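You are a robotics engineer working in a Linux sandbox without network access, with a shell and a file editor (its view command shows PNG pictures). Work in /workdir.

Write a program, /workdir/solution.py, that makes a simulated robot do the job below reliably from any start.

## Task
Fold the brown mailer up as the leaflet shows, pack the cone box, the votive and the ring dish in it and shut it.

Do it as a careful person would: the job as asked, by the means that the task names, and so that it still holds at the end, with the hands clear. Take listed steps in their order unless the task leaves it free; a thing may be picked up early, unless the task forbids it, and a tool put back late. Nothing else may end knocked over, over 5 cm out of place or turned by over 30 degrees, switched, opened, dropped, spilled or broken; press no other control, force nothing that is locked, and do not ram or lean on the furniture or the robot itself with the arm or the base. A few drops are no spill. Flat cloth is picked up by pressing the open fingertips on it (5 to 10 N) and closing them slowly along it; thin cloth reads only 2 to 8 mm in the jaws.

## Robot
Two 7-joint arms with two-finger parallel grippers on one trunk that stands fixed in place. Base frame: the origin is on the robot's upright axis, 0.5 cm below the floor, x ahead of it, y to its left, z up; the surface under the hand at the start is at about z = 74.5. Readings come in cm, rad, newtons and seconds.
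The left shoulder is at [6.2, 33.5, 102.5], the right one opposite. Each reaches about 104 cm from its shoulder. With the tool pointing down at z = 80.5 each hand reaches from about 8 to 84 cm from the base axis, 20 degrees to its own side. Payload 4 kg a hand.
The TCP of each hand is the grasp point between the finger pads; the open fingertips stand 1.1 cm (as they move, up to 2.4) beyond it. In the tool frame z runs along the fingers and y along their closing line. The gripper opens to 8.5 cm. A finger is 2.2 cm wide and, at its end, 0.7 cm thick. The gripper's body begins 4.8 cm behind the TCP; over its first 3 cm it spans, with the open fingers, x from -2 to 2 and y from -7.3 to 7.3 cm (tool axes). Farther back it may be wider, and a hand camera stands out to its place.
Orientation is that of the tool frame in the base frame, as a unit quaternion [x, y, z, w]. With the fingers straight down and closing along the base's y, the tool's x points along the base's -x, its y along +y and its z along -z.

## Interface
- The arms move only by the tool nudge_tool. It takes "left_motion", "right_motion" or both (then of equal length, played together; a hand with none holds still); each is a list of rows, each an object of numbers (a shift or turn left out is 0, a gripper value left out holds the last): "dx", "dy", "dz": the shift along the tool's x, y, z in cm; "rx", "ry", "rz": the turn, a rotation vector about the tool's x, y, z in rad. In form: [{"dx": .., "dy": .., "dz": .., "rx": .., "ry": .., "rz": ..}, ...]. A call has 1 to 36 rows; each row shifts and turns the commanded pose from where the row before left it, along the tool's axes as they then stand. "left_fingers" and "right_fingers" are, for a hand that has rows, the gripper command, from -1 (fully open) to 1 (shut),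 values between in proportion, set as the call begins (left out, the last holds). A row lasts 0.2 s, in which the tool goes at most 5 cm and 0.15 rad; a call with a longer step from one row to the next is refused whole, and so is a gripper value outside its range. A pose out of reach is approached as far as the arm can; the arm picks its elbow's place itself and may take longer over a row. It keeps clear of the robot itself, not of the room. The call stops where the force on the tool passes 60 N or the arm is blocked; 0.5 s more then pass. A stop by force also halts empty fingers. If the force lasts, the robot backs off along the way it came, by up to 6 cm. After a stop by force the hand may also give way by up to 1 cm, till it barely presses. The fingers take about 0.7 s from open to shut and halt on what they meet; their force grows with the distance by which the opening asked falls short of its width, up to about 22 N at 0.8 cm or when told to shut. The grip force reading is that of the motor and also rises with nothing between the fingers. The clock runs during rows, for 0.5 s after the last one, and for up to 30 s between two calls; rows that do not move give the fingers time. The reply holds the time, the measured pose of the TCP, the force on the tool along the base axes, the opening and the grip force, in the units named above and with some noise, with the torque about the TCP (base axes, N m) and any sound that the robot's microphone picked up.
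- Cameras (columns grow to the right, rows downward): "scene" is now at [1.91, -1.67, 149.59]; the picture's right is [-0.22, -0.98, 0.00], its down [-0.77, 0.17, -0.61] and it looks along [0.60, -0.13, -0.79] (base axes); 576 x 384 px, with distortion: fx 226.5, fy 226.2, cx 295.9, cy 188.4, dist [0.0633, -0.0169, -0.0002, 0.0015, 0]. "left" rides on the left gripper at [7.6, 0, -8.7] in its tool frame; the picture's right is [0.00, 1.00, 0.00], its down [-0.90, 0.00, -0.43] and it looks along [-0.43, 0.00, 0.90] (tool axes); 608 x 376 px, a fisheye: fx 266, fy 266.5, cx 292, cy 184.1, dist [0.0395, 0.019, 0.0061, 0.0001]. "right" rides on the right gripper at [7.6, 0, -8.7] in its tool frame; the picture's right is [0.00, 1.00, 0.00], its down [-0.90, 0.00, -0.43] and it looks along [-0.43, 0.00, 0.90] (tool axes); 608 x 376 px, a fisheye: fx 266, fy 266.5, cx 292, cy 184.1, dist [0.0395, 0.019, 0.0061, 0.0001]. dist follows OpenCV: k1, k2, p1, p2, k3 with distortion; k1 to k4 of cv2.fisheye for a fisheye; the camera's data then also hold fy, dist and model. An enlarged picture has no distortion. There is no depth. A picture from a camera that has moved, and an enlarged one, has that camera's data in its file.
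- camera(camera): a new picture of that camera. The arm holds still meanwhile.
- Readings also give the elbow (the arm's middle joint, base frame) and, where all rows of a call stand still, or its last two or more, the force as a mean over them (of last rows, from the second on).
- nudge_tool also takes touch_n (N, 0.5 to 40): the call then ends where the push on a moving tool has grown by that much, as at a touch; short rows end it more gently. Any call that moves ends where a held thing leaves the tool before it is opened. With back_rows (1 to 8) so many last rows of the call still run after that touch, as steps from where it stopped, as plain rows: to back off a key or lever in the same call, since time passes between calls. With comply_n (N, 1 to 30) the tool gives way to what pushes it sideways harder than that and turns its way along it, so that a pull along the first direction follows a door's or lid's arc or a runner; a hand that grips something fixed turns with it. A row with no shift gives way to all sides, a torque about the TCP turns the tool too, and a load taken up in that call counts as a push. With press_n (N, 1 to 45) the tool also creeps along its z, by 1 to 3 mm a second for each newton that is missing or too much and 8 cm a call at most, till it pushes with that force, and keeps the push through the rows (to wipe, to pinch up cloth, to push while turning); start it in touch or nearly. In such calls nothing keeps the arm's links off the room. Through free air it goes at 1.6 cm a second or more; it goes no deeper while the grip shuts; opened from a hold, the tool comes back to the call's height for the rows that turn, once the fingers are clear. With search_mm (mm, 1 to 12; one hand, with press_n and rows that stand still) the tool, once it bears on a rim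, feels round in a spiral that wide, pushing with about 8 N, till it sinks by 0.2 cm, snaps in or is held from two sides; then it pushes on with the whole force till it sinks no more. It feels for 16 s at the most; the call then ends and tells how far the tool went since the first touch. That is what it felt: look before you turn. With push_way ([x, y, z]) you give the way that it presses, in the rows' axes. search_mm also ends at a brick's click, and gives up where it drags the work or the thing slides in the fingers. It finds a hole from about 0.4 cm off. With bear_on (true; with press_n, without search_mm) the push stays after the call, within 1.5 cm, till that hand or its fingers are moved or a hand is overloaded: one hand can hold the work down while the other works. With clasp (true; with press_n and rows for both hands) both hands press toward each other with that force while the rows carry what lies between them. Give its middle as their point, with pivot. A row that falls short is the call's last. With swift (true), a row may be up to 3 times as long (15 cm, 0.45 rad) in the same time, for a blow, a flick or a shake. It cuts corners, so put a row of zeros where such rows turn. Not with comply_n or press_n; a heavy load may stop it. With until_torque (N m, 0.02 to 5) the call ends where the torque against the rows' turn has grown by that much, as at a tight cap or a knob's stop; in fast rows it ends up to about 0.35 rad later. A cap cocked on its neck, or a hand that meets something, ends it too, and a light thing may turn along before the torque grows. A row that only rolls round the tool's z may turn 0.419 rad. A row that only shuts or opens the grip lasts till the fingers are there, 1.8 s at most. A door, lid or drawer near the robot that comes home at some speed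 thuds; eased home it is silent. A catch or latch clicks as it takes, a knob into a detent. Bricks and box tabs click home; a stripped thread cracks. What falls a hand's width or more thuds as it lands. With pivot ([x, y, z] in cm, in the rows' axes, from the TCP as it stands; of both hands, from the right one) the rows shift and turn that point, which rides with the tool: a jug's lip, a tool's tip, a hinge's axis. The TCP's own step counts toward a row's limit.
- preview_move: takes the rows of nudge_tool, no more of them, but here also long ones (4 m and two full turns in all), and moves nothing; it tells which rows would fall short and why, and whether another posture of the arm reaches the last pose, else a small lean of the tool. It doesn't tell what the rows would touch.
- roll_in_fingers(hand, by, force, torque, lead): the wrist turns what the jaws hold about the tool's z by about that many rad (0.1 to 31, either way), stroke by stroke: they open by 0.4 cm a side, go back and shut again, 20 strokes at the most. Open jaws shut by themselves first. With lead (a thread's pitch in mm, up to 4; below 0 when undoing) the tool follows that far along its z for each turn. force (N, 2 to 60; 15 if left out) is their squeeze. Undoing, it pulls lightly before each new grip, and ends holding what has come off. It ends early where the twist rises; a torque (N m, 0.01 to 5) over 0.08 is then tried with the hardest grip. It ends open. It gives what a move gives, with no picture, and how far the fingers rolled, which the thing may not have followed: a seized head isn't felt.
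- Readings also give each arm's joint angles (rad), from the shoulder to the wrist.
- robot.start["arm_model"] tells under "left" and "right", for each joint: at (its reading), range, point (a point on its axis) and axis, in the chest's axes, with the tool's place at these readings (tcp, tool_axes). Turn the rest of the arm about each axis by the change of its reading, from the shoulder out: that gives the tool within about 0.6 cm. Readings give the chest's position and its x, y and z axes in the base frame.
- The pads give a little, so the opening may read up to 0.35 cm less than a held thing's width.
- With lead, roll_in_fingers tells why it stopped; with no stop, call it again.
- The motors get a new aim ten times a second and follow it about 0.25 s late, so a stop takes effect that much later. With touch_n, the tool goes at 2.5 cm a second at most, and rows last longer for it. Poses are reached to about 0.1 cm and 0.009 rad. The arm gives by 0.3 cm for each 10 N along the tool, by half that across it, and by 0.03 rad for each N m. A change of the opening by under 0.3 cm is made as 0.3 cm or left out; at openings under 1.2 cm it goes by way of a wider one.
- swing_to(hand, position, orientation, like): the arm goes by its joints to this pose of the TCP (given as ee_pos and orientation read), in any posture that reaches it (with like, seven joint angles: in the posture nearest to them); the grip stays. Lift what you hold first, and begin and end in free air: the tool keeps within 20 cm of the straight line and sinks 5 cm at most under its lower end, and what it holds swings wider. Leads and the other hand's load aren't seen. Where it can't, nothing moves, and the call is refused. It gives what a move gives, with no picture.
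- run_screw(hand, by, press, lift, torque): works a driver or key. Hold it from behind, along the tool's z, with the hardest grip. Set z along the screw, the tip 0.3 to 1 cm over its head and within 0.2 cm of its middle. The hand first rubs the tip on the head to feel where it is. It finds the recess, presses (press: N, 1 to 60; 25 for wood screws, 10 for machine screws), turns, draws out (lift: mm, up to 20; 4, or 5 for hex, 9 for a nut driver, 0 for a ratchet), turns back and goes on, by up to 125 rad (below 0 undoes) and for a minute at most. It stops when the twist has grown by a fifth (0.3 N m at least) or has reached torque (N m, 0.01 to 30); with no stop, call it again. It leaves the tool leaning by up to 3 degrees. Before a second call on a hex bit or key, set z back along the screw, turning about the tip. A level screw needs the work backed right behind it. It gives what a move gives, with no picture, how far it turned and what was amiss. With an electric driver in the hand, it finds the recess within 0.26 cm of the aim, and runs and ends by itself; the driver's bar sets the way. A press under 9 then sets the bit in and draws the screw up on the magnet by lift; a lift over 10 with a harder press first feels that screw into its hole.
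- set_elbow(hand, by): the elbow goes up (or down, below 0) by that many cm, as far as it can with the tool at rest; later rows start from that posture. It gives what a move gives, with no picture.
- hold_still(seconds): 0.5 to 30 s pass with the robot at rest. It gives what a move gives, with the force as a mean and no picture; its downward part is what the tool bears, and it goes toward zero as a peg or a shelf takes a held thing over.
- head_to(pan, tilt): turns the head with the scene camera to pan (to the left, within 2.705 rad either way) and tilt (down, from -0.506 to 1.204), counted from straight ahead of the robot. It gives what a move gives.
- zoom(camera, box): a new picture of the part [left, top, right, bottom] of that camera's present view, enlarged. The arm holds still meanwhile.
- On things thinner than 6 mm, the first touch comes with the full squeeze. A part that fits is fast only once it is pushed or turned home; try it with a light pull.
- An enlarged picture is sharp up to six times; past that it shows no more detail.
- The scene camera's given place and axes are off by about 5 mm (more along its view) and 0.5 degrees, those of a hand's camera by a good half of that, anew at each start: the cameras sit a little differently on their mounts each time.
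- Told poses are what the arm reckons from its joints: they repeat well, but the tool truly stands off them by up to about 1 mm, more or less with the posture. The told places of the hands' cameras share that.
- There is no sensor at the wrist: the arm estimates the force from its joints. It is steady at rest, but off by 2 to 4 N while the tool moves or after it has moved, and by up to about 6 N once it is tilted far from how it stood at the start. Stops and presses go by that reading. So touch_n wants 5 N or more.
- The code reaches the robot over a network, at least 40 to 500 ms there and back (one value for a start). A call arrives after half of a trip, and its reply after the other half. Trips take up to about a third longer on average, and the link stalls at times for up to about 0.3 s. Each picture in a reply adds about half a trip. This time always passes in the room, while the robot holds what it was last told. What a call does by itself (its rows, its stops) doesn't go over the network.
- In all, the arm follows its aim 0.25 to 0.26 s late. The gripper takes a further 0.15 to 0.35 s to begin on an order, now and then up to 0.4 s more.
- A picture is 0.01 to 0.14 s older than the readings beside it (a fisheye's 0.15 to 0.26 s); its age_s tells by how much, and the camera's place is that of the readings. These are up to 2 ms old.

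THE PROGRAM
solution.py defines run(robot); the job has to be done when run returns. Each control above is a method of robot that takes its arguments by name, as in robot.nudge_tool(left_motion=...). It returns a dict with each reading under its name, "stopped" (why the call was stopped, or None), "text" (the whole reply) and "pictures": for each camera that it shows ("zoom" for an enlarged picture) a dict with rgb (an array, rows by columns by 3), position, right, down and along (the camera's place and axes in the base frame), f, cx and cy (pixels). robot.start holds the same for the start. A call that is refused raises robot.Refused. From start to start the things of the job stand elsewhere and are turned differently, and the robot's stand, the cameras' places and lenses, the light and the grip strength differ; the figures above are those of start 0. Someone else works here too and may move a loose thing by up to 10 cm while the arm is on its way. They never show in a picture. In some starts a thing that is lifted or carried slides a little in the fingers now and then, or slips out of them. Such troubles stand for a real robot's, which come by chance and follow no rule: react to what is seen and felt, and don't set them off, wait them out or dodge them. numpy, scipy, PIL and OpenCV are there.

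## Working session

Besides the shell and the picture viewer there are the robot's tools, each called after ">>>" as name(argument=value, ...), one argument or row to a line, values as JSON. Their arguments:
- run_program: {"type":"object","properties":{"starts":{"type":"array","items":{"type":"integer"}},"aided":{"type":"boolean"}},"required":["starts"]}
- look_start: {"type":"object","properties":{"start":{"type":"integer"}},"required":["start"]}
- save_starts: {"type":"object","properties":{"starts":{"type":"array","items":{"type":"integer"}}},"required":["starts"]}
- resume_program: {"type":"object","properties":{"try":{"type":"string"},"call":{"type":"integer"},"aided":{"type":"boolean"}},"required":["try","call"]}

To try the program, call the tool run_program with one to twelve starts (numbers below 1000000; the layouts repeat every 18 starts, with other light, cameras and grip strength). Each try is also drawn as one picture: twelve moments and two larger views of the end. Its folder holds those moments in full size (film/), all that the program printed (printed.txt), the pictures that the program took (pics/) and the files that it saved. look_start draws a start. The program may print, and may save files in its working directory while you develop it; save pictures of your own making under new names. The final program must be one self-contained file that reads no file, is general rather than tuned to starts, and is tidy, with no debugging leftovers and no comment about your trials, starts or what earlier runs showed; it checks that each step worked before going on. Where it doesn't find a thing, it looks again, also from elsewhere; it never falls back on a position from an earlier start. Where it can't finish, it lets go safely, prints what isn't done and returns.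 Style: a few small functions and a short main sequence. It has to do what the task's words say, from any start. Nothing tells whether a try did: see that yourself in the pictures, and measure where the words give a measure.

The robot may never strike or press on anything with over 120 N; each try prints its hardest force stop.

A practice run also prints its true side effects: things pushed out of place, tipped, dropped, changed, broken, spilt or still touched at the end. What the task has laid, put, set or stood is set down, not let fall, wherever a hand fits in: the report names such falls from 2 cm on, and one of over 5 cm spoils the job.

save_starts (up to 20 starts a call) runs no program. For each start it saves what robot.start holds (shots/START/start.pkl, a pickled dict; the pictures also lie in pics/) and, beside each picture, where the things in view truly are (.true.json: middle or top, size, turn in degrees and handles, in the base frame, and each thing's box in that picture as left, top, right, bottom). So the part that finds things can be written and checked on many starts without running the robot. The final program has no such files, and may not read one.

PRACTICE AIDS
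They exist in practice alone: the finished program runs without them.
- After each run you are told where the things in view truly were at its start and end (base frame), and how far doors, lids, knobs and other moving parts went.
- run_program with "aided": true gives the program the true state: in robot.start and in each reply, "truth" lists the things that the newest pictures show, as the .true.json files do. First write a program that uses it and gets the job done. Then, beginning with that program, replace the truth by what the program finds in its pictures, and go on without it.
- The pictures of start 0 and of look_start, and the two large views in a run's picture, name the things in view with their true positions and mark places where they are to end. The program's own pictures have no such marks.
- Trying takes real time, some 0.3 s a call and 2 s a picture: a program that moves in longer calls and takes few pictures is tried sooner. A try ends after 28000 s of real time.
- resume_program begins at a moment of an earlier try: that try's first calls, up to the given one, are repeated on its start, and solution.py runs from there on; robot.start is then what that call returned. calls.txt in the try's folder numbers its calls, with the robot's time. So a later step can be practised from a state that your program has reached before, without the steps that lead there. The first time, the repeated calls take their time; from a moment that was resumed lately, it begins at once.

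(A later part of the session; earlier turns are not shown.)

```bash
cd /workdir && cat dev/pack.py dev/main.py dev/spy.py dev/t7.py; grep -n inside runs/091_start130/log.txt
```

```text
# ---------------------------------------------------------------- packing

Good = namedtuple("Good", "shape slot rim leans gap")
GOODS = (Good(RING_DISH, (3.0, -4.3), 2.4, (35, 26, 44), 2.2), Good(VOTIVE, (3.3, 4.4), -2.25, (35, 26, 44), 2.4),
         Good(CONE_BOX, (-3.0, 0), 0, (13,), 8.5))
Plan = namedtuple("Plan", "hand pose grasp gap path")
MAILER_BLOCKS = ((-6.4, -9.8, 0), (6.5, 9.8, 6.5)), ((5.5, -13.6, 8), (7, 13.6, 24))
LANE, CARRY = 22.0, 8.5


def clears_mailer(path):
    balls = np.array([p + Arm.HAND[:, :3] @ R.T for p, R in in_steps(path, 2.0)])
    return all((np.linalg.norm(balls - np.clip(balls, *block), axis=2) > Arm.HAND[:, 3]).all() for block in MAILER_BLOCKS)


def ways_in(good, lane, spots):
    """Grasps, openings and the way on from beside the box: into the thing's slot, or else to a handier spot on the table."""
    (u, v), gap, last = good.slot, good.gap, good.leans[0]
    v += good.rim
    steps = (-2.5, lane, CARRY, 13), (-2.5, v, CARRY, 13), ((2 * u - 2.5) / 3, v, 1.4, last), (u, v, 0.9, last)
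    way = [tips_at((u, v, z + 1.1), tool(180, u=-lean), gap) for u, v, z, lean in steps]
    for lean in good.leans:
        yield tips_at((0, good.rim, 1.1), tool(180, u=-lean), gap), gap, way
    for lean, spin, (u, v) in product((10, -15, 30, 50), (0, 90, -90), spots):
        grasp = tips_at((0, 0, 1.1), turn(Z, spin) @ tool(180, u=-lean), 5.5)
        yield grasp, 8.5, [shifted(grasp, point) for point in ((u, lane, CARRY), (u, v, CARRY), (u, v, 0.9))]


def plans(good, point, yaw, spots, bias):
    """Ways to fetch a thing round the lid: first the plainest, and those with the hand turned about as the bias asks."""
    yaws = sorted((yaw + np.arange(0, 360, good.shape.symmetry) + 180) % 360 - 180, key=lambda a: abs(a - bias))
    hands = sorted(SIDE, key=lambda hand: -point[1] * SIDE[hand])
    for both_sides in zip(*[ways_in(good, SIDE[hand] * LANE, spots) for hand in hands]):
        for (grasp, gap, way), hand, a in product(both_sides, hands, yaws):
            pose = point, turn(Z, a)
            low = carried(pose, grasp)
            path = [low, shifted(low, CARRY * Z), shifted(low, vec(0, way[0][0][1] - low[0][1], CARRY)), *way]
            if abs(a) < 135 and clears_mailer(path[:4 if len(way) > 3 else 6]):
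                yield Plan(hand, pose, grasp, gap, path)


def pick(rig, eyes, shape, plan):
    """Looks at a thing closely and takes it: a rim firmly, a whole thing gently. If it lies otherwise than planned, gives its pose."""
    hand, path = plan.hand, plan.path
    rig.reach(hand, plan.gap, *path[3:0:-1], *path)
    rig.move(hand, path[2], path[1])
    pose, count = eyes.fit(eyes.look(hand), shape, rig.to_base(plan.pose))
    point, R = rig.to_frame(pose)[0], plan.pose[1] if shape is VOTIVE else rig.to_frame(pose)[1]
    log('  close look', point, heading(R[:, 0]), count, 'planned', plan.pose[0], heading(plan.pose[1][:, 0]))
    if count < 10:
        return None
    if np.linalg.norm(point - plan.pose[0]) > 1 or abs(heading(plan.pose[1].T @ R[:, 0])) > 6:
        return rig.to_base((point, R))
    rig.move(hand, shifted(carried((point, R), plan.grasp), 2.4 * Z))
    rig.touch(hand, -2.4 * Z, step=0.3)
    if not rig.squeeze(hand, plan.gap - 1.2, 3, lambda: rig.holds(hand, 7)):
        rig.grip(hand, 0)
    return None


def put(rig, plan):
    """Carries what the hand holds along its way and sets it down; an empty hand stops short."""
    hand, path = plan.hand, plan.path
    for part in (path[1:4], path[4:5], path[5:]):
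        rig.move(hand, *part, step=1.5)
        if not rig.holds(hand):
            return
    rig.touch(hand, -1.4 * Z)
    rig.grip(hand, rig.gap(hand) + 1.2)
    rig.shift(hand, -3 * path[-1][1][:, 2], step=1)
    rig.move(hand, path[4])


# ---------------------------------------------------------------- the job

SPOTS = (-3, -17), (-3, 17), (10, -22), (10, 22), (-13, 0)
WORK_SPOT, WORK_PLAY = vec(53, -4, 5), vec(2, 5, 5)
LID_ROOM = np.array([(0, 4, 10), (0, -4, 10), (7, 7, 8), (7, -7, 8)])
SIDES_ROOM = np.array([*LID_ROOM, (3, 12, 5), (-3, 12, 5), (-1, -21, 5.5), (-1, -24, 4)])


def find(rig, eyes, shape, views):
    """The pose of a thing in the base frame; where the views lack it, the hands go and look from elsewhere."""
    lookouts = [(-12, 25), (14, 0), (12, 25), (0, 25)]
    while True:
        pose, score = search(views, shape, rig.origin)
        log('  search', shape.name, pose[0], '%.2f' % score)
        if score > 0.43 + 0.03 * len(lookouts):
            return eyes.fit(views, shape, pose)[0]
        if not lookouts:
            raise Trouble(f"the {shape.name} was not found")
        lookout = lookouts.pop()
        for hand in SIDE:
            park(rig, hand, *lookout)
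        views = eyes.look()


def survey(rig, eyes):
    """Finds the wall and the blank, feels how high it lies and sets the cameras right by its outline."""
    rig.travel, rig.wall = 20, find_wall(eyes.first, rig.origin[2])
    for hand in SIDE:
        rig.unwind(hand)
    rig.place(find(rig, eyes, BLANK, eyes.first))
    views, heights = [], []
    for hand in SIDE:
        park(rig, hand)
    for hand in SIDE:
        high, low = (tips_at((2, 4 * SIDE[hand], z), outward(hand, v=15 * SIDE[hand])) for z in (16, 4.5))
        rig.reach(hand, 0, high, low)
        views += eyes.look(hand)
        rig.move(hand, low)
        if not rig.touch(hand, -8 * Z):
            raise Trouble("the table was not felt")
        heights.append(rig.tip(hand)[2] - 0.62)
        park(rig, hand)
    rig.origin[2] += min(heights)
    views += eyes.look()
    rig.place(eyes.fit(views, BLANK, find(rig, eyes, BLANK, views[-3:]), mounts=True)[0])
    rig.travel, rig.wall = 11, find_wall(eyes.first + views, rig.origin[2])
    return eyes.first + views


def work_spot(rig, views, circles):
    """The pose nearest to where both arms work best that keeps off the wall and has these circles (u, v, radius) free."""
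    points = grid(0.5, rig.origin[2])

    def cells(places):
        return (places - points[0, 0]).T[:2] / 0.5

    def cost(spot):
        pose = spot * (1, 1, 0), turn(Z, spot[2])
        room = ndimage.map_coordinates(clearance, cells(placed(circles[:, :2], pose)), order=1) - circles[:, 2]
        room = np.r_[room, placed([(0, -24)], pose) @ rig.wall[0] - rig.wall[1] - 9]
        return np.sum(((spot - WORK_SPOT) / WORK_PLAY) ** 2) + 3 * np.sum(np.minimum(0, room) ** 2)

    blank = cells(placed(1.06 * BLANK.outline, (rig.origin, rig.axes)))
    free = cv2.fillPoly(np.uint8(bare(views, points)), [np.int32(blank[::-1].T.round())], 1)
    clearance = 0.5 * ndimage.distance_transform_edt(ndimage.median_filter(free, 5))
    x, y, yaw = min(np.mgrid[40:66, -30:30, -20:40:5].reshape(3, -1).T, key=cost)
    return vec(x, y, rig.origin[2]), turn(Z, yaw)


def slide(rig, hand, pose):
    """Eases the holding hand's push, takes it to another pose and presses down again."""
    rig.move(hand, shifted(rig.pose(hand), 0.4 * Z), shifted(pose, 0.4 * Z), step=0.7)
    rig.bear(hand, 30)


def draw(rig, hand, spot):
    """Draws the held mailer over the table to a spot; tells whether that was needed."""
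    shift, R = rig.to_frame(spot)
    log('  slide by', shift, heading(R[:, 0]))
    needed = np.linalg.norm(shift) > 2 or abs(heading(R[:, 0])) > 6
    if needed:
        slide(rig, hand, carried((shift, R), rig.pose(hand)))
    return needed


def draw_by_ear(rig, eyes, spot):
    """The mailer may swing about the held ear's crease, so it is looked for on that arc and the ear is set straight again."""
    def look():
        park(rig, "right")
        guesses = [rig.to_base((pivot - turn(Z, a) @ pivot, turn(Z, a))) for a in sorted(range(-30, 19, 6), key=abs)]
        rig.place(eyes.best_fit(eyes.look("right", "scene"), RIGHT_SIDE, guesses))

    pivot, straight = vec(WALL_U, EAR_V, 0), rig.pose("left")
    for _ in range(3):
        if draw(rig, "left", spot):
            look()
    for _ in range(2):
        if abs(rig.pose("left")[0][1] - straight[0][1]) > 0.5:
            rig.ride(None)
            slide(rig, "left", straight)
            look()


def fold(rig, eyes, step, hand, spots, shape=None):
    """Does a fold until no card shows at spots where the panel was before; with a shape, the mailer is measured anew."""
    points = vec(1, SIDE[hand], 1) * np.reshape(spots, (-1, 1, 3)) + np.outer(np.linspace(-0.6, 0.6, 5), Y)
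    for _ in range(4):
        step(rig, hand)
        views = eyes.look(hand, OTHER[hand], "scene") if shape else eyes.look(hand)
        if shape:
            rig.place(eyes.fit(views, shape, (rig.origin, rig.axes))[0])
        card = views[0].shows(rig.origin + points @ rig.axes.T, CARD).mean(1).max()
        log('  check %s %.2f' % (step.__name__, card))
        if card < 0.95:
            return
    raise Trouble(f"{step.__name__} did not work on the {hand}")


def pin(rig, eyes, hand):
    """Pins the blank down, and once more if it turns out to lie elsewhere."""
    for _ in range(3):
        hold_down(rig, hand)
        before, views = rig.origin, eyes.look()
        rig.place(eyes.best_fit(views, BLANK, [(before, rig.axes), search(views, BLANK, before, 12)[0]]))
        log('  pin', rig.origin - before)
        if np.linalg.norm(rig.origin - before) < 1.5:
            return
        let_go(rig, hand)
    raise Trouble("the blank could not be pinned down")


def fold_flat(rig, eyes):
    """The folds that are made on the flat blank."""
    pin(rig, eyes, "right")
    fold(rig, eyes, fold_front_wall, "left", (-11, 3, 0), BLANK)
    fold(rig, eyes, fold_front_ear, "left", (-6.9, 13, 2.5), BLANK)
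    fold(rig, eyes, fold_back_ear, "left", (9, 13, 0), BLANK)
    fold(rig, eyes, crease_side, "left", (0, 18, 0), BLANK)
    park(rig, "left")
    let_go(rig, "right")
    park(rig, "right")
    pin(rig, eyes, "left")
    fold(rig, eyes, fold_back_ear, "right", (9, 13, 0), BLANK)
    let_go(rig, "left")


def lock_side(rig, hand):
    rig.clicks = 0
    for _ in range(3):
        roll_side(rig, hand)
        if rig.clicks:
            return
    raise Trouble(f"the {hand} side's tabs did not click home")


def fold_sides(rig, eyes, spot):
    hold_wall(rig, "left", -WALL_U, 3, outward("left", v=15), -X)
    raise_back_wall(rig, "right")
    let_go(rig, "left", 3.5)
    hold_wall(rig, "left", 2.2, 8.7, turn(Z, 8) @ tool(0, u=-12), spot=spot)
    let_go(rig, "right", 3)
    park(rig, "right")
    draw_by_ear(rig, eyes, spot)
    fold(rig, eyes, fold_front_ear, "right", (-6.9, 13, 2.5))
    fold(rig, eyes, crease_side, "right", (3.5, 21, 0))
    lock_side(rig, "right")
    hold_wall(rig, "right", -2.2, -EAR_V, tool(180, u=-14))
    let_go(rig, "left", 3)
    lock_side(rig, "left")
    let_go(rig, "right", 3)


def measure(rig, eyes, *hands):
    """Parks these hands and takes the box's pose anew."""
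    for hand in hands:
        park(rig, hand)
    views = eyes.look()
    pose, count = eyes.fit(views, BOX, (rig.origin, rig.axes))
    log('  box', rig.to_frame(pose)[0], heading(rig.to_frame(pose)[1][:, 0]), count)
    if count > 40:
        rig.place(pose)
    return views


def fold_lid(rig, eyes, spot):
    for hand in SIDE:
        holder = OTHER[hand]
        hold_wall(rig, holder, -WALL_U, 5.3 * SIDE[holder], outward(holder, v=14 * SIDE[holder]), spot=spot)
        if hand == "left":
            draw(rig, holder, spot)
            fold_flap(rig, hand)
        fold(rig, eyes, fold_wing, hand, (6.3, 12.3, 13))
        let_go(rig, holder, 3)
        measure(rig, eyes, *SIDE)


def choose_plan(rig, views, good, pose, bias, room):
    """The first way of fetching a thing that leaves the arm this much room, if there is one."""
    spots = [spot for spot in SPOTS if bare(views, placed(regular(12, 4) + spot, (rig.origin, rig.axes))).all()]
    return next((plan for plan in plans(good, pose[0], heading(pose[1][:, 0]), spots, bias)
                 if rig.route(plan.hand, plan.path[3:0:-1] + plan.path)[1] > room), None)


def pack(rig, eyes):
    """Puts the goods into the box, looking anew after each go."""
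    views, seen = measure(rig, eyes, *SIDE), None
    for good in GOODS:
        for bias, room in zip((0, 0, 50, -50, 0, 90, -90, 0, 0, 0), [0.3] * 3 + [-0.5] * 3 + [-1] * 4):
            plan = choose_plan(rig, views, good, rig.to_frame(seen or find(rig, eyes, good.shape, views)), bias, room)
            if plan:
                seen = pick(rig, eyes, good.shape, plan)
                put(rig, plan)
                views = measure(rig, eyes, plan.hand)
                log('  inside', good.shape.name, '%.2f' % search(views, good.shape, rig.origin, 8)[1])
                if search(views, good.shape, rig.origin, 8)[1] > 0.33:
                    break
        else:
            raise Trouble(f"the {good.shape.name} is not in the box")


def withdraw(rig, hand):
    """Sets down what the hand may hold, opens it and lifts it clear."""
    with suppress(Trouble, rig.robot.Refused):
        if rig.holds(hand) and rig.gap(hand) > 0.4:
            rig.touch(hand, -rig.tip(hand)[2] * Z, step=0.4)
        let_go(rig, hand, rig.gap(hand) + 1.5)


def run(robot):
    rig, eyes = Rig(robot), Eyes(robot)
    undone = ["folding the mailer", "packing the goods", "shutting the lid"]
    try:
        views = survey(rig, eyes)
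        sides_spot, lid_spot = (work_spot(rig, views, circles) for circles in (SIDES_ROOM, LID_ROOM))
        fold_flat(rig, eyes)
        fold_sides(rig, eyes, sides_spot)
        undone.pop(0)
        pack(rig, eyes)
        undone.pop(0)
        fold_lid(rig, eyes, lid_spot)
        nearer = "left" if rig.origin[1] > -8 else "right"
        tip_lid(rig, nearer)
        fold(rig, eyes, shut_lid, nearer, [(u, -8.5, 7.5) for u in (-4.5, 0, 4)], BOX)
        print("The mailer is folded, packed and shut.")
    except (Trouble, robot.Refused) as trouble:
        print(f"Not done: {', '.join(undone)} ({trouble}).")
        for hand in SIDE:
            withdraw(rig, hand)
ARM_MODEL={'left': {'at': [0.35064, 0.42167, -0.35605, 1.3467, 0.14504, 1.39871, 2.43945], 'range': [[-3.05433, 3.05433], [-2.19911, 2.19911], [-3.05433, 3.05433], [0.03491, 2.53073], [-3.05433, 3.05433], [-2.04204, 2.04204], [-3.05433, 3.05433]], 'point': [[6.0, 33.0, -12.84], [6.18, 33.5, 0.0], [14.49, 31.15, 19.2], [22.18, 27.7, 38.48], [37.45, 13.93, 35.0], [45.41, 7.17, 33.19], [45.39, 7.15, 16.44]], 'axis': [[0.0, 0.0, -1.0], [0.3435, 0.9391, 0.0], [0.3844, -0.1406, 0.9124], [0.6207, 0.771, -0.1427], [0.7517, -0.6369, -0.1712], [0.6464, 0.763, -0.0003], [-0.0003, -0.0002, -1.0]], 'slides': [False, False, False, False, False, False, False], 'tcp': [45.39, 7.15, 2.24], 'tool_axes': [[-1.0, 0.0007, 0.0003], [0.0007, 1.0, -0.0002], [-0.0003, -0.0002, -1.0]]}, 'right': {'at': [0.63862, 0.41801, 1.27444, 1.50325, -0.39811, 1.51599, -2.50961], 'range': [[-3.05433, 3.05433], [-2.19911, 2.19911], [-3.05433, 3.05433], [0.03491, 2.53073], [-3.05433, 3.05433], [-2.04204, 2.04204], [-3.05433, 3.05433]], 'point': [[6.0, -33.0, -12.84], [6.32, -33.43, 0.0], [13.56, -28.85, 19.23], [20.75, -23.28, 38.2], [37.86, -35.12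, 36.77], [46.39, -41.37, 36.17], [46.37, -41.35, 19.43]], 'axis': [[0.0, 0.0, 1.0], [-0.5961, 0.8029, 0.0], [-0.326, -0.242, -0.9139], [0.5277, 0.7555, -0.3883], [-0.8046, 0.5911, 0.0567], [0.592, 0.8059, -0.0013], [0.0023, 0.0, 1.0]], 'slides': [False, False, False, False, False, False, False], 'tcp': [46.33, -41.35, 5.22], 'tool_axes': [[-1.0, 0.0016, 0.0023], [0.0016, 1.0, 0.0], [-0.0023, 0.0, -1.0]]}}
import sys, time, traceback, json
np.set_printoptions(precision=2, suppress=True, linewidth=200)
LOG = open('log.txt', 'w'); JL = open('joints.txt', 'w')
def log(*a): print(*a, file=LOG, flush=True)
def f1(v, n=1): return ','.join(f'{x:.{n}f}'.replace('-0.0','0.0') if n==1 else f'{x:.{n}f}' for x in v)
class Spy:
    def __init__(s, robot, n=0):
        s._r = robot; s.start = dict(robot.start); s.start.setdefault('arm_model', ARM_MODEL); s.Refused = robot.Refused; s.n = n; s.rig = None
        s.T = {t['name']: t for t in s.start.get('truth') or []}; s.shown = {}; s.at = {}; s.scene = s.start['pictures'].get('scene')
        if 'left_ee_pos' not in s.start: s.start.update(s.hold_still(seconds=0.5))
    def __getattr__(s, name):
        def call(**k):
            fr = [f for f in traceback.extract_stack() if f.name not in ('call','move','go','squeeze','touch','shift','grip','bear','wait','swing','rise','reach','<lambda>')][-1]
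            try: r = getattr(s._r, name)(**k)
            except s.Refused as e:
                log('REFUSED', name, fr.name, str(e)[:300]); raise
            s.n += 1
            now = {t['name']: t for t in r.get('truth') or []}; s.T.update(now)
            if 'left_ee_pos' in r and s.rig:
                g = s.rig; old = g.state; g.state = r
                hs = [h for h in SIDE if h + '_motion' in k or k.get('hand') == h] or list(SIDE)
                A = {''.join(w[0] for w in n[13:].split()): round(t['now'], 1 if n.endswith('lid') and t['now'] > 85 else None) for n, t in sorted(now.items()) if 'now' in t}
                m = now.get('brown mailer')
                if m: A['M'] = f1(np.round(g.axes.T @ (np.array(m['centre']) - g.origin) * 4) / 4) + f"y{round(m['yaw'] + 90 - np.degrees(np.arctan2(g.axes[1,0], g.axes[0,0])))}t{m['tilt']}"
                for nm in ('votive', 'ring dish', 'cone box'):
                    if nm in now and np.linalg.norm(np.array(now[nm]['centre']) - s.at.setdefault(nm, np.array(now[nm]['centre']))) > 0.5: s.at[nm] = np.array(now[nm]['centre']); A[nm[:4]] = f1(g.axes.T @ (s.at[nm] - g.origin)) + f"t{now[nm].get('tilt')}"
                ch = {a: b for a, b in A.items() if s.shown.get(a, 0) != b}; s.shown.update(A)
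                tag = {'nudge_tool': 'T' if 'touch_n' in k else 'P' if 'press_n' in k else 'G' if any(h + '_fingers' in k for h in SIDE) else '', 'swing_to': 'S', 'hold_still': 'W'}.get(name, name)
                log(f"{s.n} {fr.name} {tag}", *[f"{h[0]}[{f1(g.tip(h))}]w{g.gap(h):.2f}/{r[h+'_grasp_force']:.0f} F[{f1(g.force(h),0)}]" for h in hs], *[f'{a}={b}' for a, b in ch.items()])
                print(s.n, fr.name, tag, *[f"{h[0]} {f1(r[h+'_joint angles'],2)} e {f1(r[h+'_elbow'],0)}" for h in SIDE], file=JL, flush=True)
                g.state = old
                extra = [l for l in r['text'].split('\n') if not l.startswith(('time_s', 'left_', 'right_', 'chest', 'head', 'left joints', 'right joints', 'truth', 'stops so far', 'hardest press')) and 'changed by as much' not in l and 'mean' not in l]
                if extra: log('   !', ' | '.join(extra)[:220])
            return r
        return call
def true_frame(g):
    T = g.robot.T; m = T['brown mailer']; c = np.array(m['centre'], float); a = m['yaw'] + 90
    g.origin = vec(c[0], c[1], T['votive']['foot_top_z'][0] if not g.origin[2] else g.origin[2]); g.axes = turn(Z, a)
def begin(robot, n=0):
    spy = Spy(robot, n); g = Rig(spy); spy.rig = g
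    if spy.T: true_frame(g)
    return g
def shot(g, at=(0, 0, 3), half=20):
    s = g.robot
    if s.scene is None: s.scene = s.camera(camera='scene')['pictures']['scene']
    c = s.scene; d = g.origin + g.axes @ np.array(at, float) - c['position']; zc = d @ c['along']
    x, y, w = c['cx'] + c['f'] * (d @ c['right']) / zc, c['cy'] + c['f'] * (d @ c['down']) / zc, c['f'] * half / zc
    s.zoom(camera='scene', box=[int(x - w), int(y - w / 1.5), int(x + w), int(y + w / 1.5)])
_run, _init = run, Rig.__init__
def _i(s, robot):
    _init(s, robot); robot.rig = s
    if robot.T and N0 == 0: s.true = vec(*robot.T['brown mailer']['centre']), turn(Z, robot.T['brown mailer']['yaw'] + 90)
Rig.__init__ = _i
def _t(s, text): Exception.__init__(s, text); log('Trouble:', text, '/'.join(f.name for f in traceback.extract_stack()[-6:-1]))
Trouble.__init__ = _t
def run(robot):
    g = begin(robot, N0)
    try: trial(g)
    except Exception: log('Error', traceback.format_exc()[-700:])

def trial(g):
    _run(g.robot)
    log('END', *[f'{a}={b}' for a, b in g.robot.shown.items()])
399:  inside ring dish 0.02
423:  inside ring dish 0.50
448:  inside votive 0.46
484:  inside cone box 0.00
515:  inside cone box 0.22
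```

```bash
cd /workdir && sed -n 448,560p runs/091_start130/log.txt | cut -c1-170; ls runs/091_start130/pics | tail -50 | tr '\n' ' '; grep -h "inside" runs/091_start*/log.txt | sort | uniq -c | awk '{print $3,$4,$5,$6}' | tr '\n' ';'
```

```text
  inside votive 0.46
  search cone box [ 51.35 -48.05  73.95] 0.53
   room 10.3 1 [ 0.44  0.56 -0.2   1.11  0.27  1.63  0.85] 
414 park S l[0.0,22.0,29.0]w0.00/20 F[-0,0,1]
415 park  l[0.0,22.1,29.0]w0.00/20 F[1,2,2]
   room 10.1 1 [ 0.05  0.46 -0.22  1.28  0.32  1.46  1.37] 
416 park S r[0.0,-22.0,28.9]w0.00/21 F[-0,-1,0]
417 park  r[0.0,-22.0,29.1]w0.00/21 F[0,-1,-1]
  search cone box [ 51.35 -48.05  73.95] 0.92
421 pick G r[0.0,-21.7,30.3]w8.51/0 F[-0,-1,-1]
   room 1.4 2 [ 0.27  0.25  0.32  1.64 -0.11  1.1   0.18] 
422 pick S r[-1.6,-21.9,29.3]w8.51/0 F[0,-1,1]
423 pick S r[-3.1,-21.9,28.2]w8.51/0 F[0,-1,0]
424 pick  r[-3.1,-22.1,10.6]w8.51/0 F[-0,-1,2]
425 pick  r[-5.4,-39.0,10.6]w8.51/0 F[-0,-3,0]
  close look [ -5.34 -38.94   0.  ] 40.97180078143384 52 planned [ -5.38 -38.9    0.  ] 40.98617265964131
427 pick  r[-5.5,-39.1,4.5]w8.51/0 F[0,-2,1]
428 pick T r[-5.5,-39.2,2.2]w8.51/0 F[2,-1,1]
429 pick G r[-5.4,-39.1,1.8]w7.32/0 F[2,-1,1]
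430 pick G r[-5.4,-39.1,1.7]w7.05/0 F[2,-1,1]
431 pick G r[-5.4,-39.1,1.7]w6.92/6 F[2,-1,2]
432 pick G r[-5.4,-39.1,1.7]w6.88/13 F[1,-1,2]
433 put  r[-3.1,-22.1,10.2]w6.88/13 F[-2,-1,-0] cone=-2.8,-22.1,9.6t0
434 put  r[-3.1,-17.1,10.2]w6.88/13 F[1,-2,0] cone=-2.9,-17.2,9.6t0
435 put  r[-3.1,-17.1,2.6]w6.88/13 F[1,-2,1] cone=-2.9,-17.1,2.0t0
436 put T r[-3.1,-17.1,1.7]w6.88/13 F[-0,-1,3] cone=-2.9,-17.1,1.1t0
437 put G r[-3.1,-17.1,2.1]w8.11/0 F[-0,-1,3]
438 put  r[-3.7,-17.1,5.0]w8.11/0 F[-0,-2,-1]
439 put  r[-3.2,-17.0,10.2]w8.11/0 F[1,-1,0]
440 park  r[-3.3,-17.1,28.1]w8.11/0 F[-1,-1,-1]
441 park G r[-3.1,-17.1,27.0]w0.00/20 F[-1,-1,-0]
   room 9.5 2 [-0.23  0.48 -0.21  1.25 -0.11  1.46  1.72] 
442 park S r[-1.6,-19.6,27.9]w0.00/21 F[-0,-0,0]
443 park S r[0.0,-22.0,28.9]w0.00/21 F[-1,-1,-0]
444 park  r[0.0,-22.0,29.0]w0.00/20 F[-1,-1,-0]
  box [-0.09  0.06  0.  ] 0.48928253075954814 109
  inside cone box 0.00
  search cone box [ 51.35 -26.45  73.95] 0.84
448 pick G r[-0.1,-22.3,30.3]w8.51/0 F[-1,-1,-0]
   room 3.2 3 [ 0.75  0.31  0.97  1.69 -0.36  1.08  0.42] 
449 pick S r[-1.0,-22.2,29.6]w8.51/0 F[0,-2,0]
450 pick S r[-1.7,-22.1,28.9]w8.51/0 F[2,-3,-1]
451 pick S r[-2.5,-22.0,28.2]w8.51/0 F[1,-1,0]
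452 pick  r[-2.4,-21.9,9.7]w8.51/0 F[1,-1,0]
453 pick  r[-2.9,-17.1,9.7]w8.51/0 F[1,-2,1]
  close look [ -2.97 -17.14   0.  ] 0.28785400371437164 52 planned [ -2.94 -17.05   0.  ] 0.468851207889344
455 pick  r[-3.0,-17.1,3.5]w8.51/0 F[1,-0,1]
456 pick T r[-2.9,-17.2,1.1]w8.51/0 F[2,-3,2]
457 pick G r[-2.8,-17.2,0.7]w7.32/0 F[1,-2,2]
458 pick G r[-2.8,-17.2,0.6]w7.05/0 F[1,-2,2]
459 pick G r[-2.8,-17.2,0.6]w6.95/5 F[1,-2,2]
460 pick G r[-2.8,-17.2,0.6]w6.88/13 F[2,-3,2]
461 put  r[-2.4,-22.0,9.1]w6.88/13 F[-0,-1,-0] cone=-2.5,-22.0,9.6t0
462 put  r[-2.4,0.1,9.1]w6.88/13 F[0,-2,0] cone=-2.5,0.0,9.6t0
463 put  r[-2.8,0.1,1.5]w6.88/13 F[-0,-2,0] cone=-2.9,-0.1,2.0t0
464 put T r[-2.8,0.0,0.9]w6.88/13 F[0,-1,2] cone=-2.9,-0.1,1.4t0
465 put G r[-2.9,0.0,1.3]w8.11/0 F[-0,-1,2]
466 put  r[-3.6,0.1,4.2]w8.11/0 F[-0,-2,-1]
467 put  r[-2.5,0.0,9.6]w8.11/0 F[-0,-2,-1]
468 park  r[-2.6,0.0,28.1]w8.11/0 F[-1,-0,-1]
469 park G r[-2.3,0.0,27.0]w0.00/16 F[-1,-0,-1]
   room 4.9 3 [-0.23  0.48 -0.21  1.24 -0.11  1.46  1.73] 
470 park S r[-1.7,-7.5,27.6]w0.00/16 F[2,-0,-1]
471 park S r[-1.0,-14.8,28.3]w0.00/14 F[0,-1,1]
472 park S r[0.0,-22.1,29.1]w0.00/16 F[0,-0,0]
473 park  r[0.0,-22.0,28.9]w0.00/16 F[-2,-1,0]
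  box [-0.03 -0.01  0.  ] 0.27364580410907824 106
  inside cone box 0.22
  search cone box [ 49.1  -11.15  73.95] 0.22
   room 10.1 1 [ 0.44  0.55 -0.2   1.12  0.27  1.63  0.83] 
477 park S l[0.0,22.0,29.0]w0.00/21 F[2,0,1]
478 park  l[0.0,22.0,29.0]w0.00/20 F[1,-1,0]
   room 9.9 1 [ 0.09  0.46 -0.17  1.28  0.3   1.45  1.4 ] 
479 park S r[0.0,-22.0,29.0]w0.00/16 F[-1,-1,1]
480 park  r[0.0,-22.0,28.9]w0.00/16 F[-0,-2,1]
  search cone box [49.1  -5.3  73.95] 0.01
   room 4.3 2 [ 0.4   0.87 -0.12  0.53  0.29  1.87  1.04] 
484 park S l[6.0,22.0,28.9]w0.00/21 F[1,-1,-2]
485 park S l[12.0,22.0,29.0]w0.00/20 F[1,2,-0]
486 park  l[12.0,22.0,29.0]w0.00/20 F[1,3,-0]
   room 8.3 2 [ 0.11  0.8  -0.2   0.66  0.37  1.71  1.48] 
487 park S r[6.0,-22.0,28.9]w0.00/15 F[-1,-2,0]
488 park S r[12.1,-22.0,28.9]w0.00/16 F[-1,-2,0]
489 park  r[12.0,-22.0,29.1]w0.00/15 F[-0,-1,-0]
  search cone box [49.1  -5.3  73.95] 0.01
   room 4.5 1 [ 0.12  0.71 -0.21  0.83 -0.06  1.53  1.19] 
493 park S l[14.0,22.1,29.0]w0.00/20 F[1,0,-0]
494 park  l[14.0,22.0,29.0]w0.00/20 F[0,1,-0]
   room 5.2 1 [-0.09  0.93 -0.2   0.41 -0.05  1.84  1.64] 
495 park S r[14.0,-22.1,29.0]w0.00/16 F[1,-1,-0]
496 park  r[14.0,-21.9,29.0]w0.00/16 F[0,-3,0]
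  search cone box [49.1  -9.8  73.95] 0.49
  search cone box [ 49.1  -11.15  73.95] 0.22
   room 10.3 1 [ 0.44  0.55 -0.2   1.12  0.27  1.63  0.83] 
500 park S l[-0.1,22.0,29.0]w0.00/20 F[2,1,-1]
501 park  l[0.1,22.0,28.9]w0.00/21 F[2,2,-0]
   room 6.5 2 [ 0.09  0.46 -0.17  1.28  0.3   1.45  1.4 ] 
502 park S r[6.9,-22.0,29.0]w0.00/15 F[1,-1,1]
503 park S r[0.0,-22.0,29.0]w0.00/15 F[2,-0,-0]
504 park  r[0.0,-21.9,29.0]w0.00/16 F[1,-0,1]
  search cone box [49.1  -5.3  73.95] 0.01
   room 4.3 2 [ 0.4   0.87 -0.12  0.53  0.29  1.87  1.04] 
508 park S l[6.1,22.0,28.9]w0.00/20 F[-0,0,0]
509 park S l[12.0,22.0,28.9]w0.00/20 F[1,0,1]
510 park  l[12.0,22.0,29.1]w0.00/20 F[1,0,-2]
   room 8.3 2 [ 0.11  0.8  -0.2   0.66  0.37  1.71  1.48] 
511 park S r[6.0,-22.0,29.0]w0.00/16 F[-1,-0,1]
512 park S r[12.0,-22.0,29.0]w0.00/15 F[-1,-1,-0]
513 park  r[12.0,-22.0,29.1]w0.00/16 F[-1,-2,0]
  search cone box [49.1  -5.3  73.95] 0.01
   room 4.7 1 [ 0.12  0.71 -0.21  0.83 -0.06  1.53  1.19] 
517 park S l[14.0,22.0,29.0]w0.00/20 F[-0,-1,1]
518 park  l[14.0,22.0,29.0]w0.00/21 F[-0,-1,1]
649_scene.json 649_scene.png 656_left.json 656_left.png 657_right.json 657_right.png 658_scene.json 658_scene.png 663_left.json 663_left.png 664_right.json 664_right.png 665_scene.json 665_scene.png 671_left.json 671_left.png 672_right.json 672_right.png 673_scene.json 673_scene.png 680_left.json 680_left.png 681_right.json 681_right.png 682_scene.json 682_scene.png 687_left.json 687_left.png 688_right.json 688_right.png 689_scene.json 689_scene.png 695_left.json 695_left.png 696_right.json 696_right.png 697_scene.json 697_scene.png 704_left.json 704_left.png 705_right.json 705_right.png 706_scene.json 706_scene.png 711_left.json 711_left.png 712_right.json 712_right.png 713_scene.json 713_scene.png cone box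 0.00 ;cone box 0.22 ;cone box 0.42 ;cone box 0.44 ;cone box 0.46 ;cone box 0.47 ;cone box 0.48 ;cone box 0.49 ;ring dish 0.00 ;ring dish 0.01 ;ring dish 0.02 ;ring dish 0.49 ;ring dish 0.50 ;ring dish 0.51 ;votive 0.00  ;votive 0.44  ;votive 0.45  ;votive 0.46  ;votive 0.48  ;
```

```bash
cd /workdir && ls runs/091_start130/pics | grep -E "^47[3-6]|^48[1-3]|^49[7-9]" ; cat dev/m.py; python3 dev/m.py 91_130 474_,475_,476_,497_,498_,499_ 3 1
```

```text
#!/usr/bin/env python3
"""montage: m.py run_start pattern,pattern [cols] [scale] [crop l,t,r,b]"""
import sys,glob,os
from PIL import Image,ImageDraw
a=sys.argv[1:]+['']*4
r,s=a[0].split('_'); d=f'/workdir/runs/{int(r):03d}_start{s}'
fs=[f for p in a[1].split(',') for f in sorted(glob.glob(d+('/film/' if p[0]=='f' else '/pics/')+p.lstrip('f')+'*.png'))]
cols=int(a[2] or min(2,len(fs))); sc=float(a[3] or 1); ims=[]
for f in fs:
    im=Image.open(f).convert('RGB')
    if a[4]: im=im.crop(eval(a[4]))
    im=im.resize((int(im.width*sc),int(im.height*sc)),Image.LANCZOS); ImageDraw.Draw(im).text((3,3),os.path.basename(f)[:-4],fill=(255,255,0)); ims.append(im)
w,h=max(i.width for i in ims),max(i.height for i in ims)
W=Image.new('RGB',(w*cols,h*((len(fs)+cols-1)//cols)))
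for k,im in enumerate(ims): W.paste(im,(w*(k%cols),h*(k//cols)))
W.save('/workdir/tmp/a.png'); print(d,len(fs))Traceback (most recent call last):
  File "/workdir/dev/m.py", line 13, in <module>
    w,h=max(i.width for i in ims),max(i.height for i in ims)
        ~~~^^^^^^^^^^^^^^^^^^^^^^
ValueError: max() iterable argument is empty
```

View /workdir/tmp/a.png

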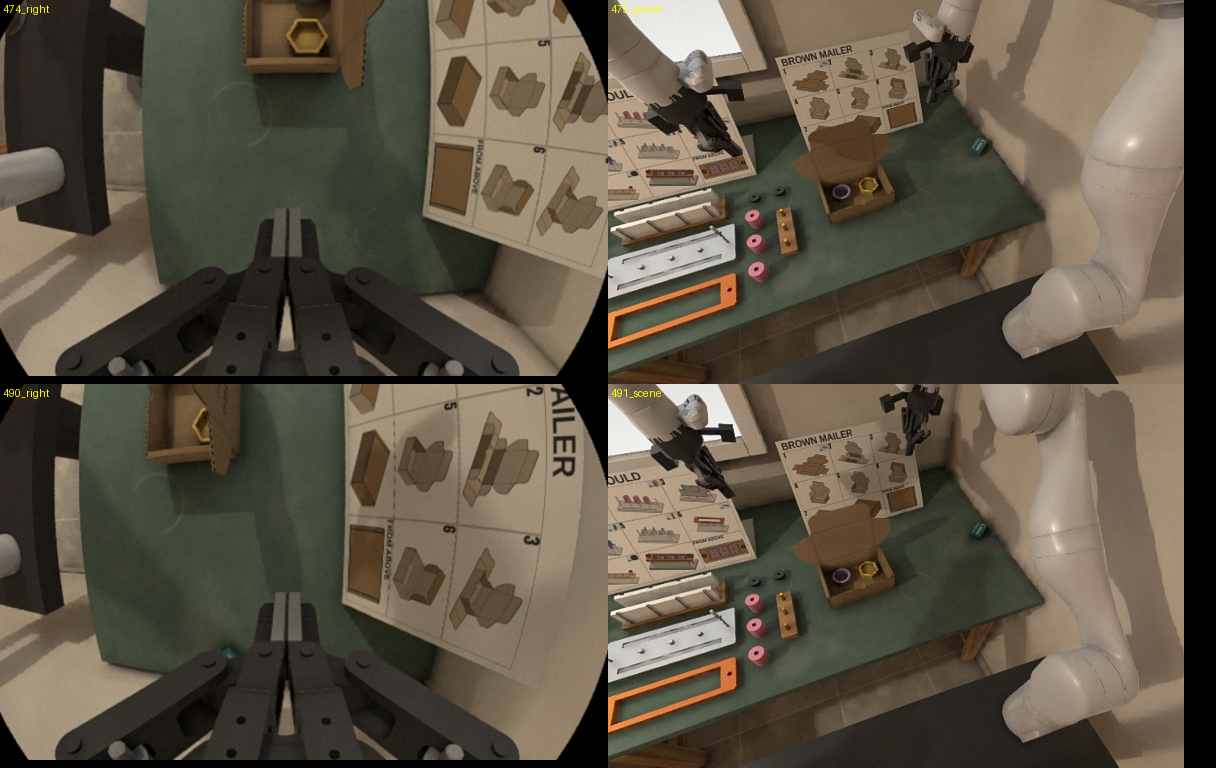

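```bash
cd /workdir && ls runs/091_start130/pics | grep png | tr '\n' ' '; sed -n 470,480p runs/091_start130/calls.txt | cut -c1-150
```

```text
000_left.png 000_right.png 000_scene.png 014_left.png 028_right.png 039_left.png 040_right.png 041_scene.png 049_left.png 050_right.png 051_scene.png 074_left.png 075_right.png 076_scene.png 092_left.png 093_right.png 094_scene.png 114_left.png 115_right.png 116_scene.png 135_left.png 136_right.png 137_scene.png 152_left.png 153_right.png 154_scene.png 170_right.png 171_left.png 172_scene.png 226_right.png 227_scene.png 232_right.png 233_scene.png 238_right.png 239_scene.png 259_right.png 276_right.png 395_left.png 396_right.png 397_scene.png 402_right.png 408_left.png 409_right.png 410_scene.png 415_right.png 432_left.png 433_right.png 434_scene.png 439_left.png 456_left.png 457_right.png 458_scene.png 463_left.png 464_right.png 465_scene.png 471_right.png 491_left.png 492_right.png 493_scene.png 500_right.png 520_left.png 521_right.png 522_scene.png 527_left.png 528_right.png 529_scene.png 536_left.png 537_right.png 538_scene.png 543_left.png 544_right.png 545_scene.png 551_left.png 552_right.png 553_scene.png 560_left.png 561_right.png 562_scene.png 567_left.png 568_right.png 569_scene.png 575_left.png 576_right.png 577_scene.png 584_left.png 585_right.png 586_scene.png 591_left.png 592_right.png 593_scene.png 599_left.png 600_right.png 601_scene.png 608_left.png 609_right.png 610_scene.png 615_left.png 616_right.png 617_scene.png 623_left.png 624_right.png 625_scene.png 632_left.png 633_right.png 634_scene.png 639_left.png 640_right.png 641_scene.png 647_left.png 648_right.png 649_scene.png 656_left.png 657_right.png 658_scene.png 663_left.png 664_right.png 665_scene.png 671_left.png 672_right.png 673_scene.png 680_left.png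 681_right.png 682_scene.png 687_left.png 688_right.png 689_scene.png 695_left.png 696_right.png 697_scene.png 704_left.png 705_right.png 706_scene.png 711_left.png 712_right.png 713_scene.png 470 1053.3 s swing_to
471 1056.0 s swing_to
472 1058.5 s swing_to
473 1059.6 s nudge_tool
474 1059.7 s camera
475 1059.9 s camera
476 1060.1 s camera
477 1063.5 s swing_to
478 1064.5 s nudge_tool
479 1066.7 s swing_to
480 1067.8 s nudge_tool
```

```bash
cd /workdir && python3 dev/m.py 91_130 520_,521_,522_,551_,552_,553_ 3 1
```

```text
/workdir/runs/091_start130 6
```

View /workdir/tmp/a.png

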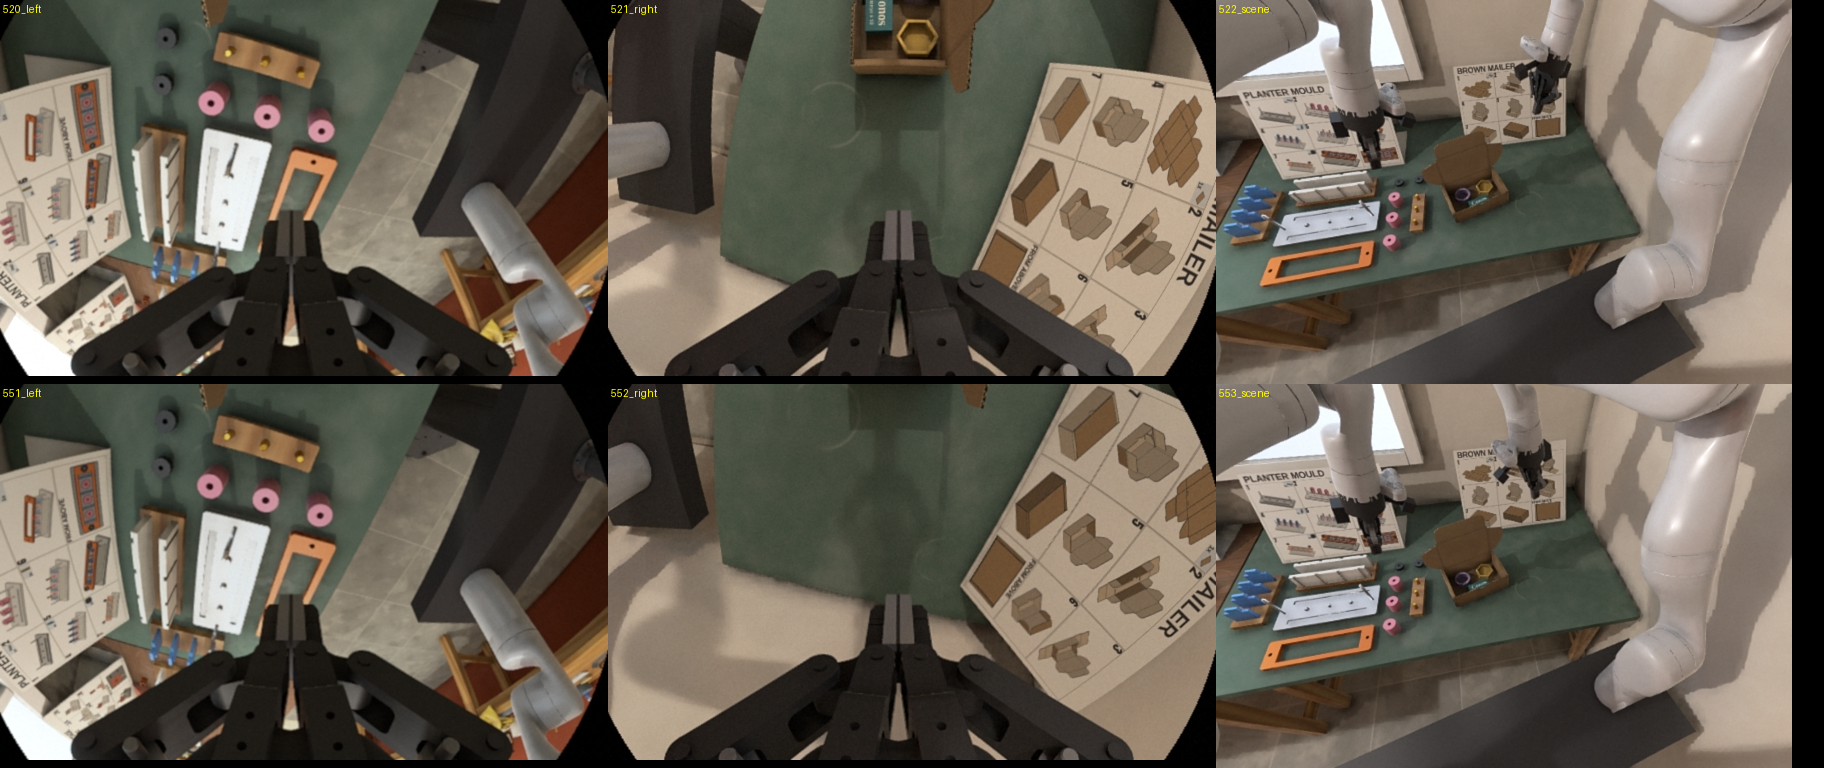

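```bash
cd /workdir && grep -n -B3 "check fold_front_wall" runs/091_start137/log.txt | cut -c1-170; ls runs/091_start137/pics | grep png | head -24 | tr '\n' ' '; grep -h "check" runs/09*_start*/log.txt runs/08[67]_start*/log.txt | awk '{a[$2]=a[$2]" "$3} END{for(k in a) print k, a[k]}'
```

```text
61-53 crease W l[-3.6,6.4,3.6]w0.00/32 F[-4,4,6] r[3.5,2.5,1.0]w0.00/35 F[5,-2,41] fw=137 lfe=-4 rfe=-4
62-54 crease  l[-11.0,6.4,4.1]w0.00/32 F[2,3,1] fw=79 lfe=-1 rfe=-1
63-55 crease  l[-10.9,6.3,10.9]w0.00/32 F[1,2,2]
64:  check fold_front_wall 0.96
--
87-74 crease W l[-3.8,6.6,3.5]w0.00/35 F[-4,3,4] r[3.1,2.4,1.0]w0.00/34 F[5,-2,41] lfe=-7 rfe=-7
88-75 crease  l[-11.1,6.6,4.2]w0.00/32 F[3,1,0] fw=82 lfe=-1 rfe=-1
89-76 crease  l[-11.2,6.7,11.0]w0.00/32 F[2,1,-1]
90:  check fold_front_wall 0.92
000_left.png 000_right.png 000_scene.png 015_left.png 027_right.png 036_left.png 037_right.png 038_scene.png 046_left.png 047_right.png 048_scene.png 073_left.png 074_right.png 075_scene.png 097_left.png 098_right.png 099_scene.png 115_left.png 116_right.png 117_scene.png 133_left.png 134_right.png 135_scene.png 152_left.png shut_lid  -1.00 0.29 -1.00 0.66 -1.00 -1.00 -1.00 0.58 -0.96 -1.00 0.40 -1.00 0.00 1.00 1.00 1.00 1.00 -1.00 -1.00 -1.00 -1.00 -1.00 -1.00 -0.81 -1.00 -0.99 -1.00 -0.04 -1.00
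crease_side  -1.00 -1.00 -1.00 -1.00 -1.00 -1.00 -1.00 -1.00 -1.00 -1.00 -1.00 -1.00 -1.00 -1.00 -1.00 -1.00 -1.00 -1.00 -1.00 -1.00 -1.00 -1.00 -1.00 -1.00 -1.00 -1.00 -1.00 -1.00 -1.00 -1.00 -1.00 -1.00 -1.00 -1.00 -1.00 -1.00 -1.00 -1.00 -1.00 -1.00 -1.00 -1.00 -1.00 -1.00 -1.00 -1.00 -1.00 -1.00 -1.00 -1.00 -1.00 -1.00 -1.00 -1.00 -1.00 -1.00 -1.00 -1.00 -1.00 -1.00 -1.00 -1.00 -1.00 -1.00 -1.00 -1.00 -1.00 -1.00 -1.00 -1.00 -1.00 -1.00
fold_front_ear  -1.00 -1.00 -1.00 -1.00 -1.00 -1.00 -1.00 -1.00 -1.00 -1.00 -1.00 -1.00 -1.00 -1.00 -1.00 -1.00 -1.00 -1.00 -1.00 -1.00 -1.00 -1.00 -1.00 -1.00 -1.00 -1.00 -1.00 -1.00 -1.00 -0.04 -1.00 -1.00 -1.00 -1.00 -1.00 -1.00 -1.00 -1.00 -1.00 -1.00 -1.00 -1.00 -1.00 -1.00 -1.00 -1.00 -1.00 -1.00 -1.00 -1.00 -1.00 -1.00 -1.00 -1.00 -1.00 -1.00 -1.00 -1.00 -1.00 -1.00 -1.00 -1.00 -1.00 -1.00 -1.00 -1.00 -1.00 -1.00 -1.00 -1.00 -1.00 -1.00
fold_front_wall  -1.00 -1.00 -1.00 -1.00 -1.00 -1.00 1.00 -1.00 -1.00 -1.00 0.96 0.92 -1.00 1.00 -1.00 0.84 -1.00 -1.00 -1.00 -1.00 -1.00 -1.00 -1.00 -1.00 1.00 -1.00 -1.00 -1.00 -1.00 -1.00 -1.00 -1.00 -1.00 -1.00 -1.00 -1.00 -1.00 -1.00 -1.00 -1.00
fold_wing  -1.00 -1.00 -1.00 -1.00 -1.00 -1.00 -1.00 -1.00 -1.00 -1.00 -1.00 -1.00 -1.00 -1.00 -1.00 -1.00 -1.00 -1.00 -1.00 -1.00 -1.00 -1.00 -1.00 -1.00 -1.00 -1.00 -1.00 -1.00 -1.00 -1.00 -1.00 -1.00 -1.00 -1.00 -1.00 -1.00 -1.00 -1.00 -1.00 -1.00 -1.00 -1.00 -1.00 -1.00 -1.00 -1.00 -1.00 -1.00 -1.00 -1.00 -1.00 -1.00 -1.00 -1.00
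fold_back_ear  -1.00 -1.00 -1.00 -1.00 -1.00 -1.00 -1.00 -1.00 -1.00 -1.00 -1.00 -1.00 -1.00 -1.00 -1.00 -1.00 -1.00 -1.00 -1.00 -1.00 -1.00 -1.00 -1.00 -1.00 -1.00 -1.00 -1.00 -1.00 -1.00 -1.00 -1.00 -1.00 -1.00 -1.00 -1.00 -1.00 -1.00 -1.00 -1.00 -1.00 -1.00 -1.00 -1.00 -1.00 -1.00 -1.00 -1.00 -1.00 -1.00 -1.00 -1.00 -1.00 -1.00 -1.00 -1.00 -1.00 -1.00 -1.00 -1.00 -1.00 -1.00 -1.00 -1.00 -1.00 -1.00 -1.00 -1.00 -1.00 -1.00 -1.00 -1.00 -1.00
```

```bash
cd /workdir && cat > tmp/c1.py <<'E'
import json,sys,glob
exec(open('dev/core.py').read()+open('dev/see.py').read())
from PIL import Image
def load(f):
    d=json.load(open(f[:-4]+'.json')); d['rgb']=np.array(Image.open(f).convert('RGB'))
    for k in ('position','right','down','along'): d[k]=np.array(d[k])
    return d
E
python3 - <<'E'
exec(open('/workdir/tmp/c1.py').read())
d=load('runs/091_start137/pics/073_left.png'); print({k:v for k,v in d.items() if k!='rgb'})
E
python3 dev/m.py 91_137 073_,097_ 2 1.4
```

```text
{'position': array([38.4 , -0.86, 95.25]), 'right': array([ 0.3767, -0.9093,  0.1766]), 'down': array([-0.863 , -0.2753,  0.4235]), 'along': array([-0.3365, -0.312 , -0.8886]), 'f': 266.0, 'cx': 292.0, 'cy': 184.1, 'fy': 266.5, 'dist': [0.0395, 0.019, 0.0061, 0.0001], 'model': 'fisheye', 'age_s': 0.177}
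/workdir/runs/091_start137 2
```

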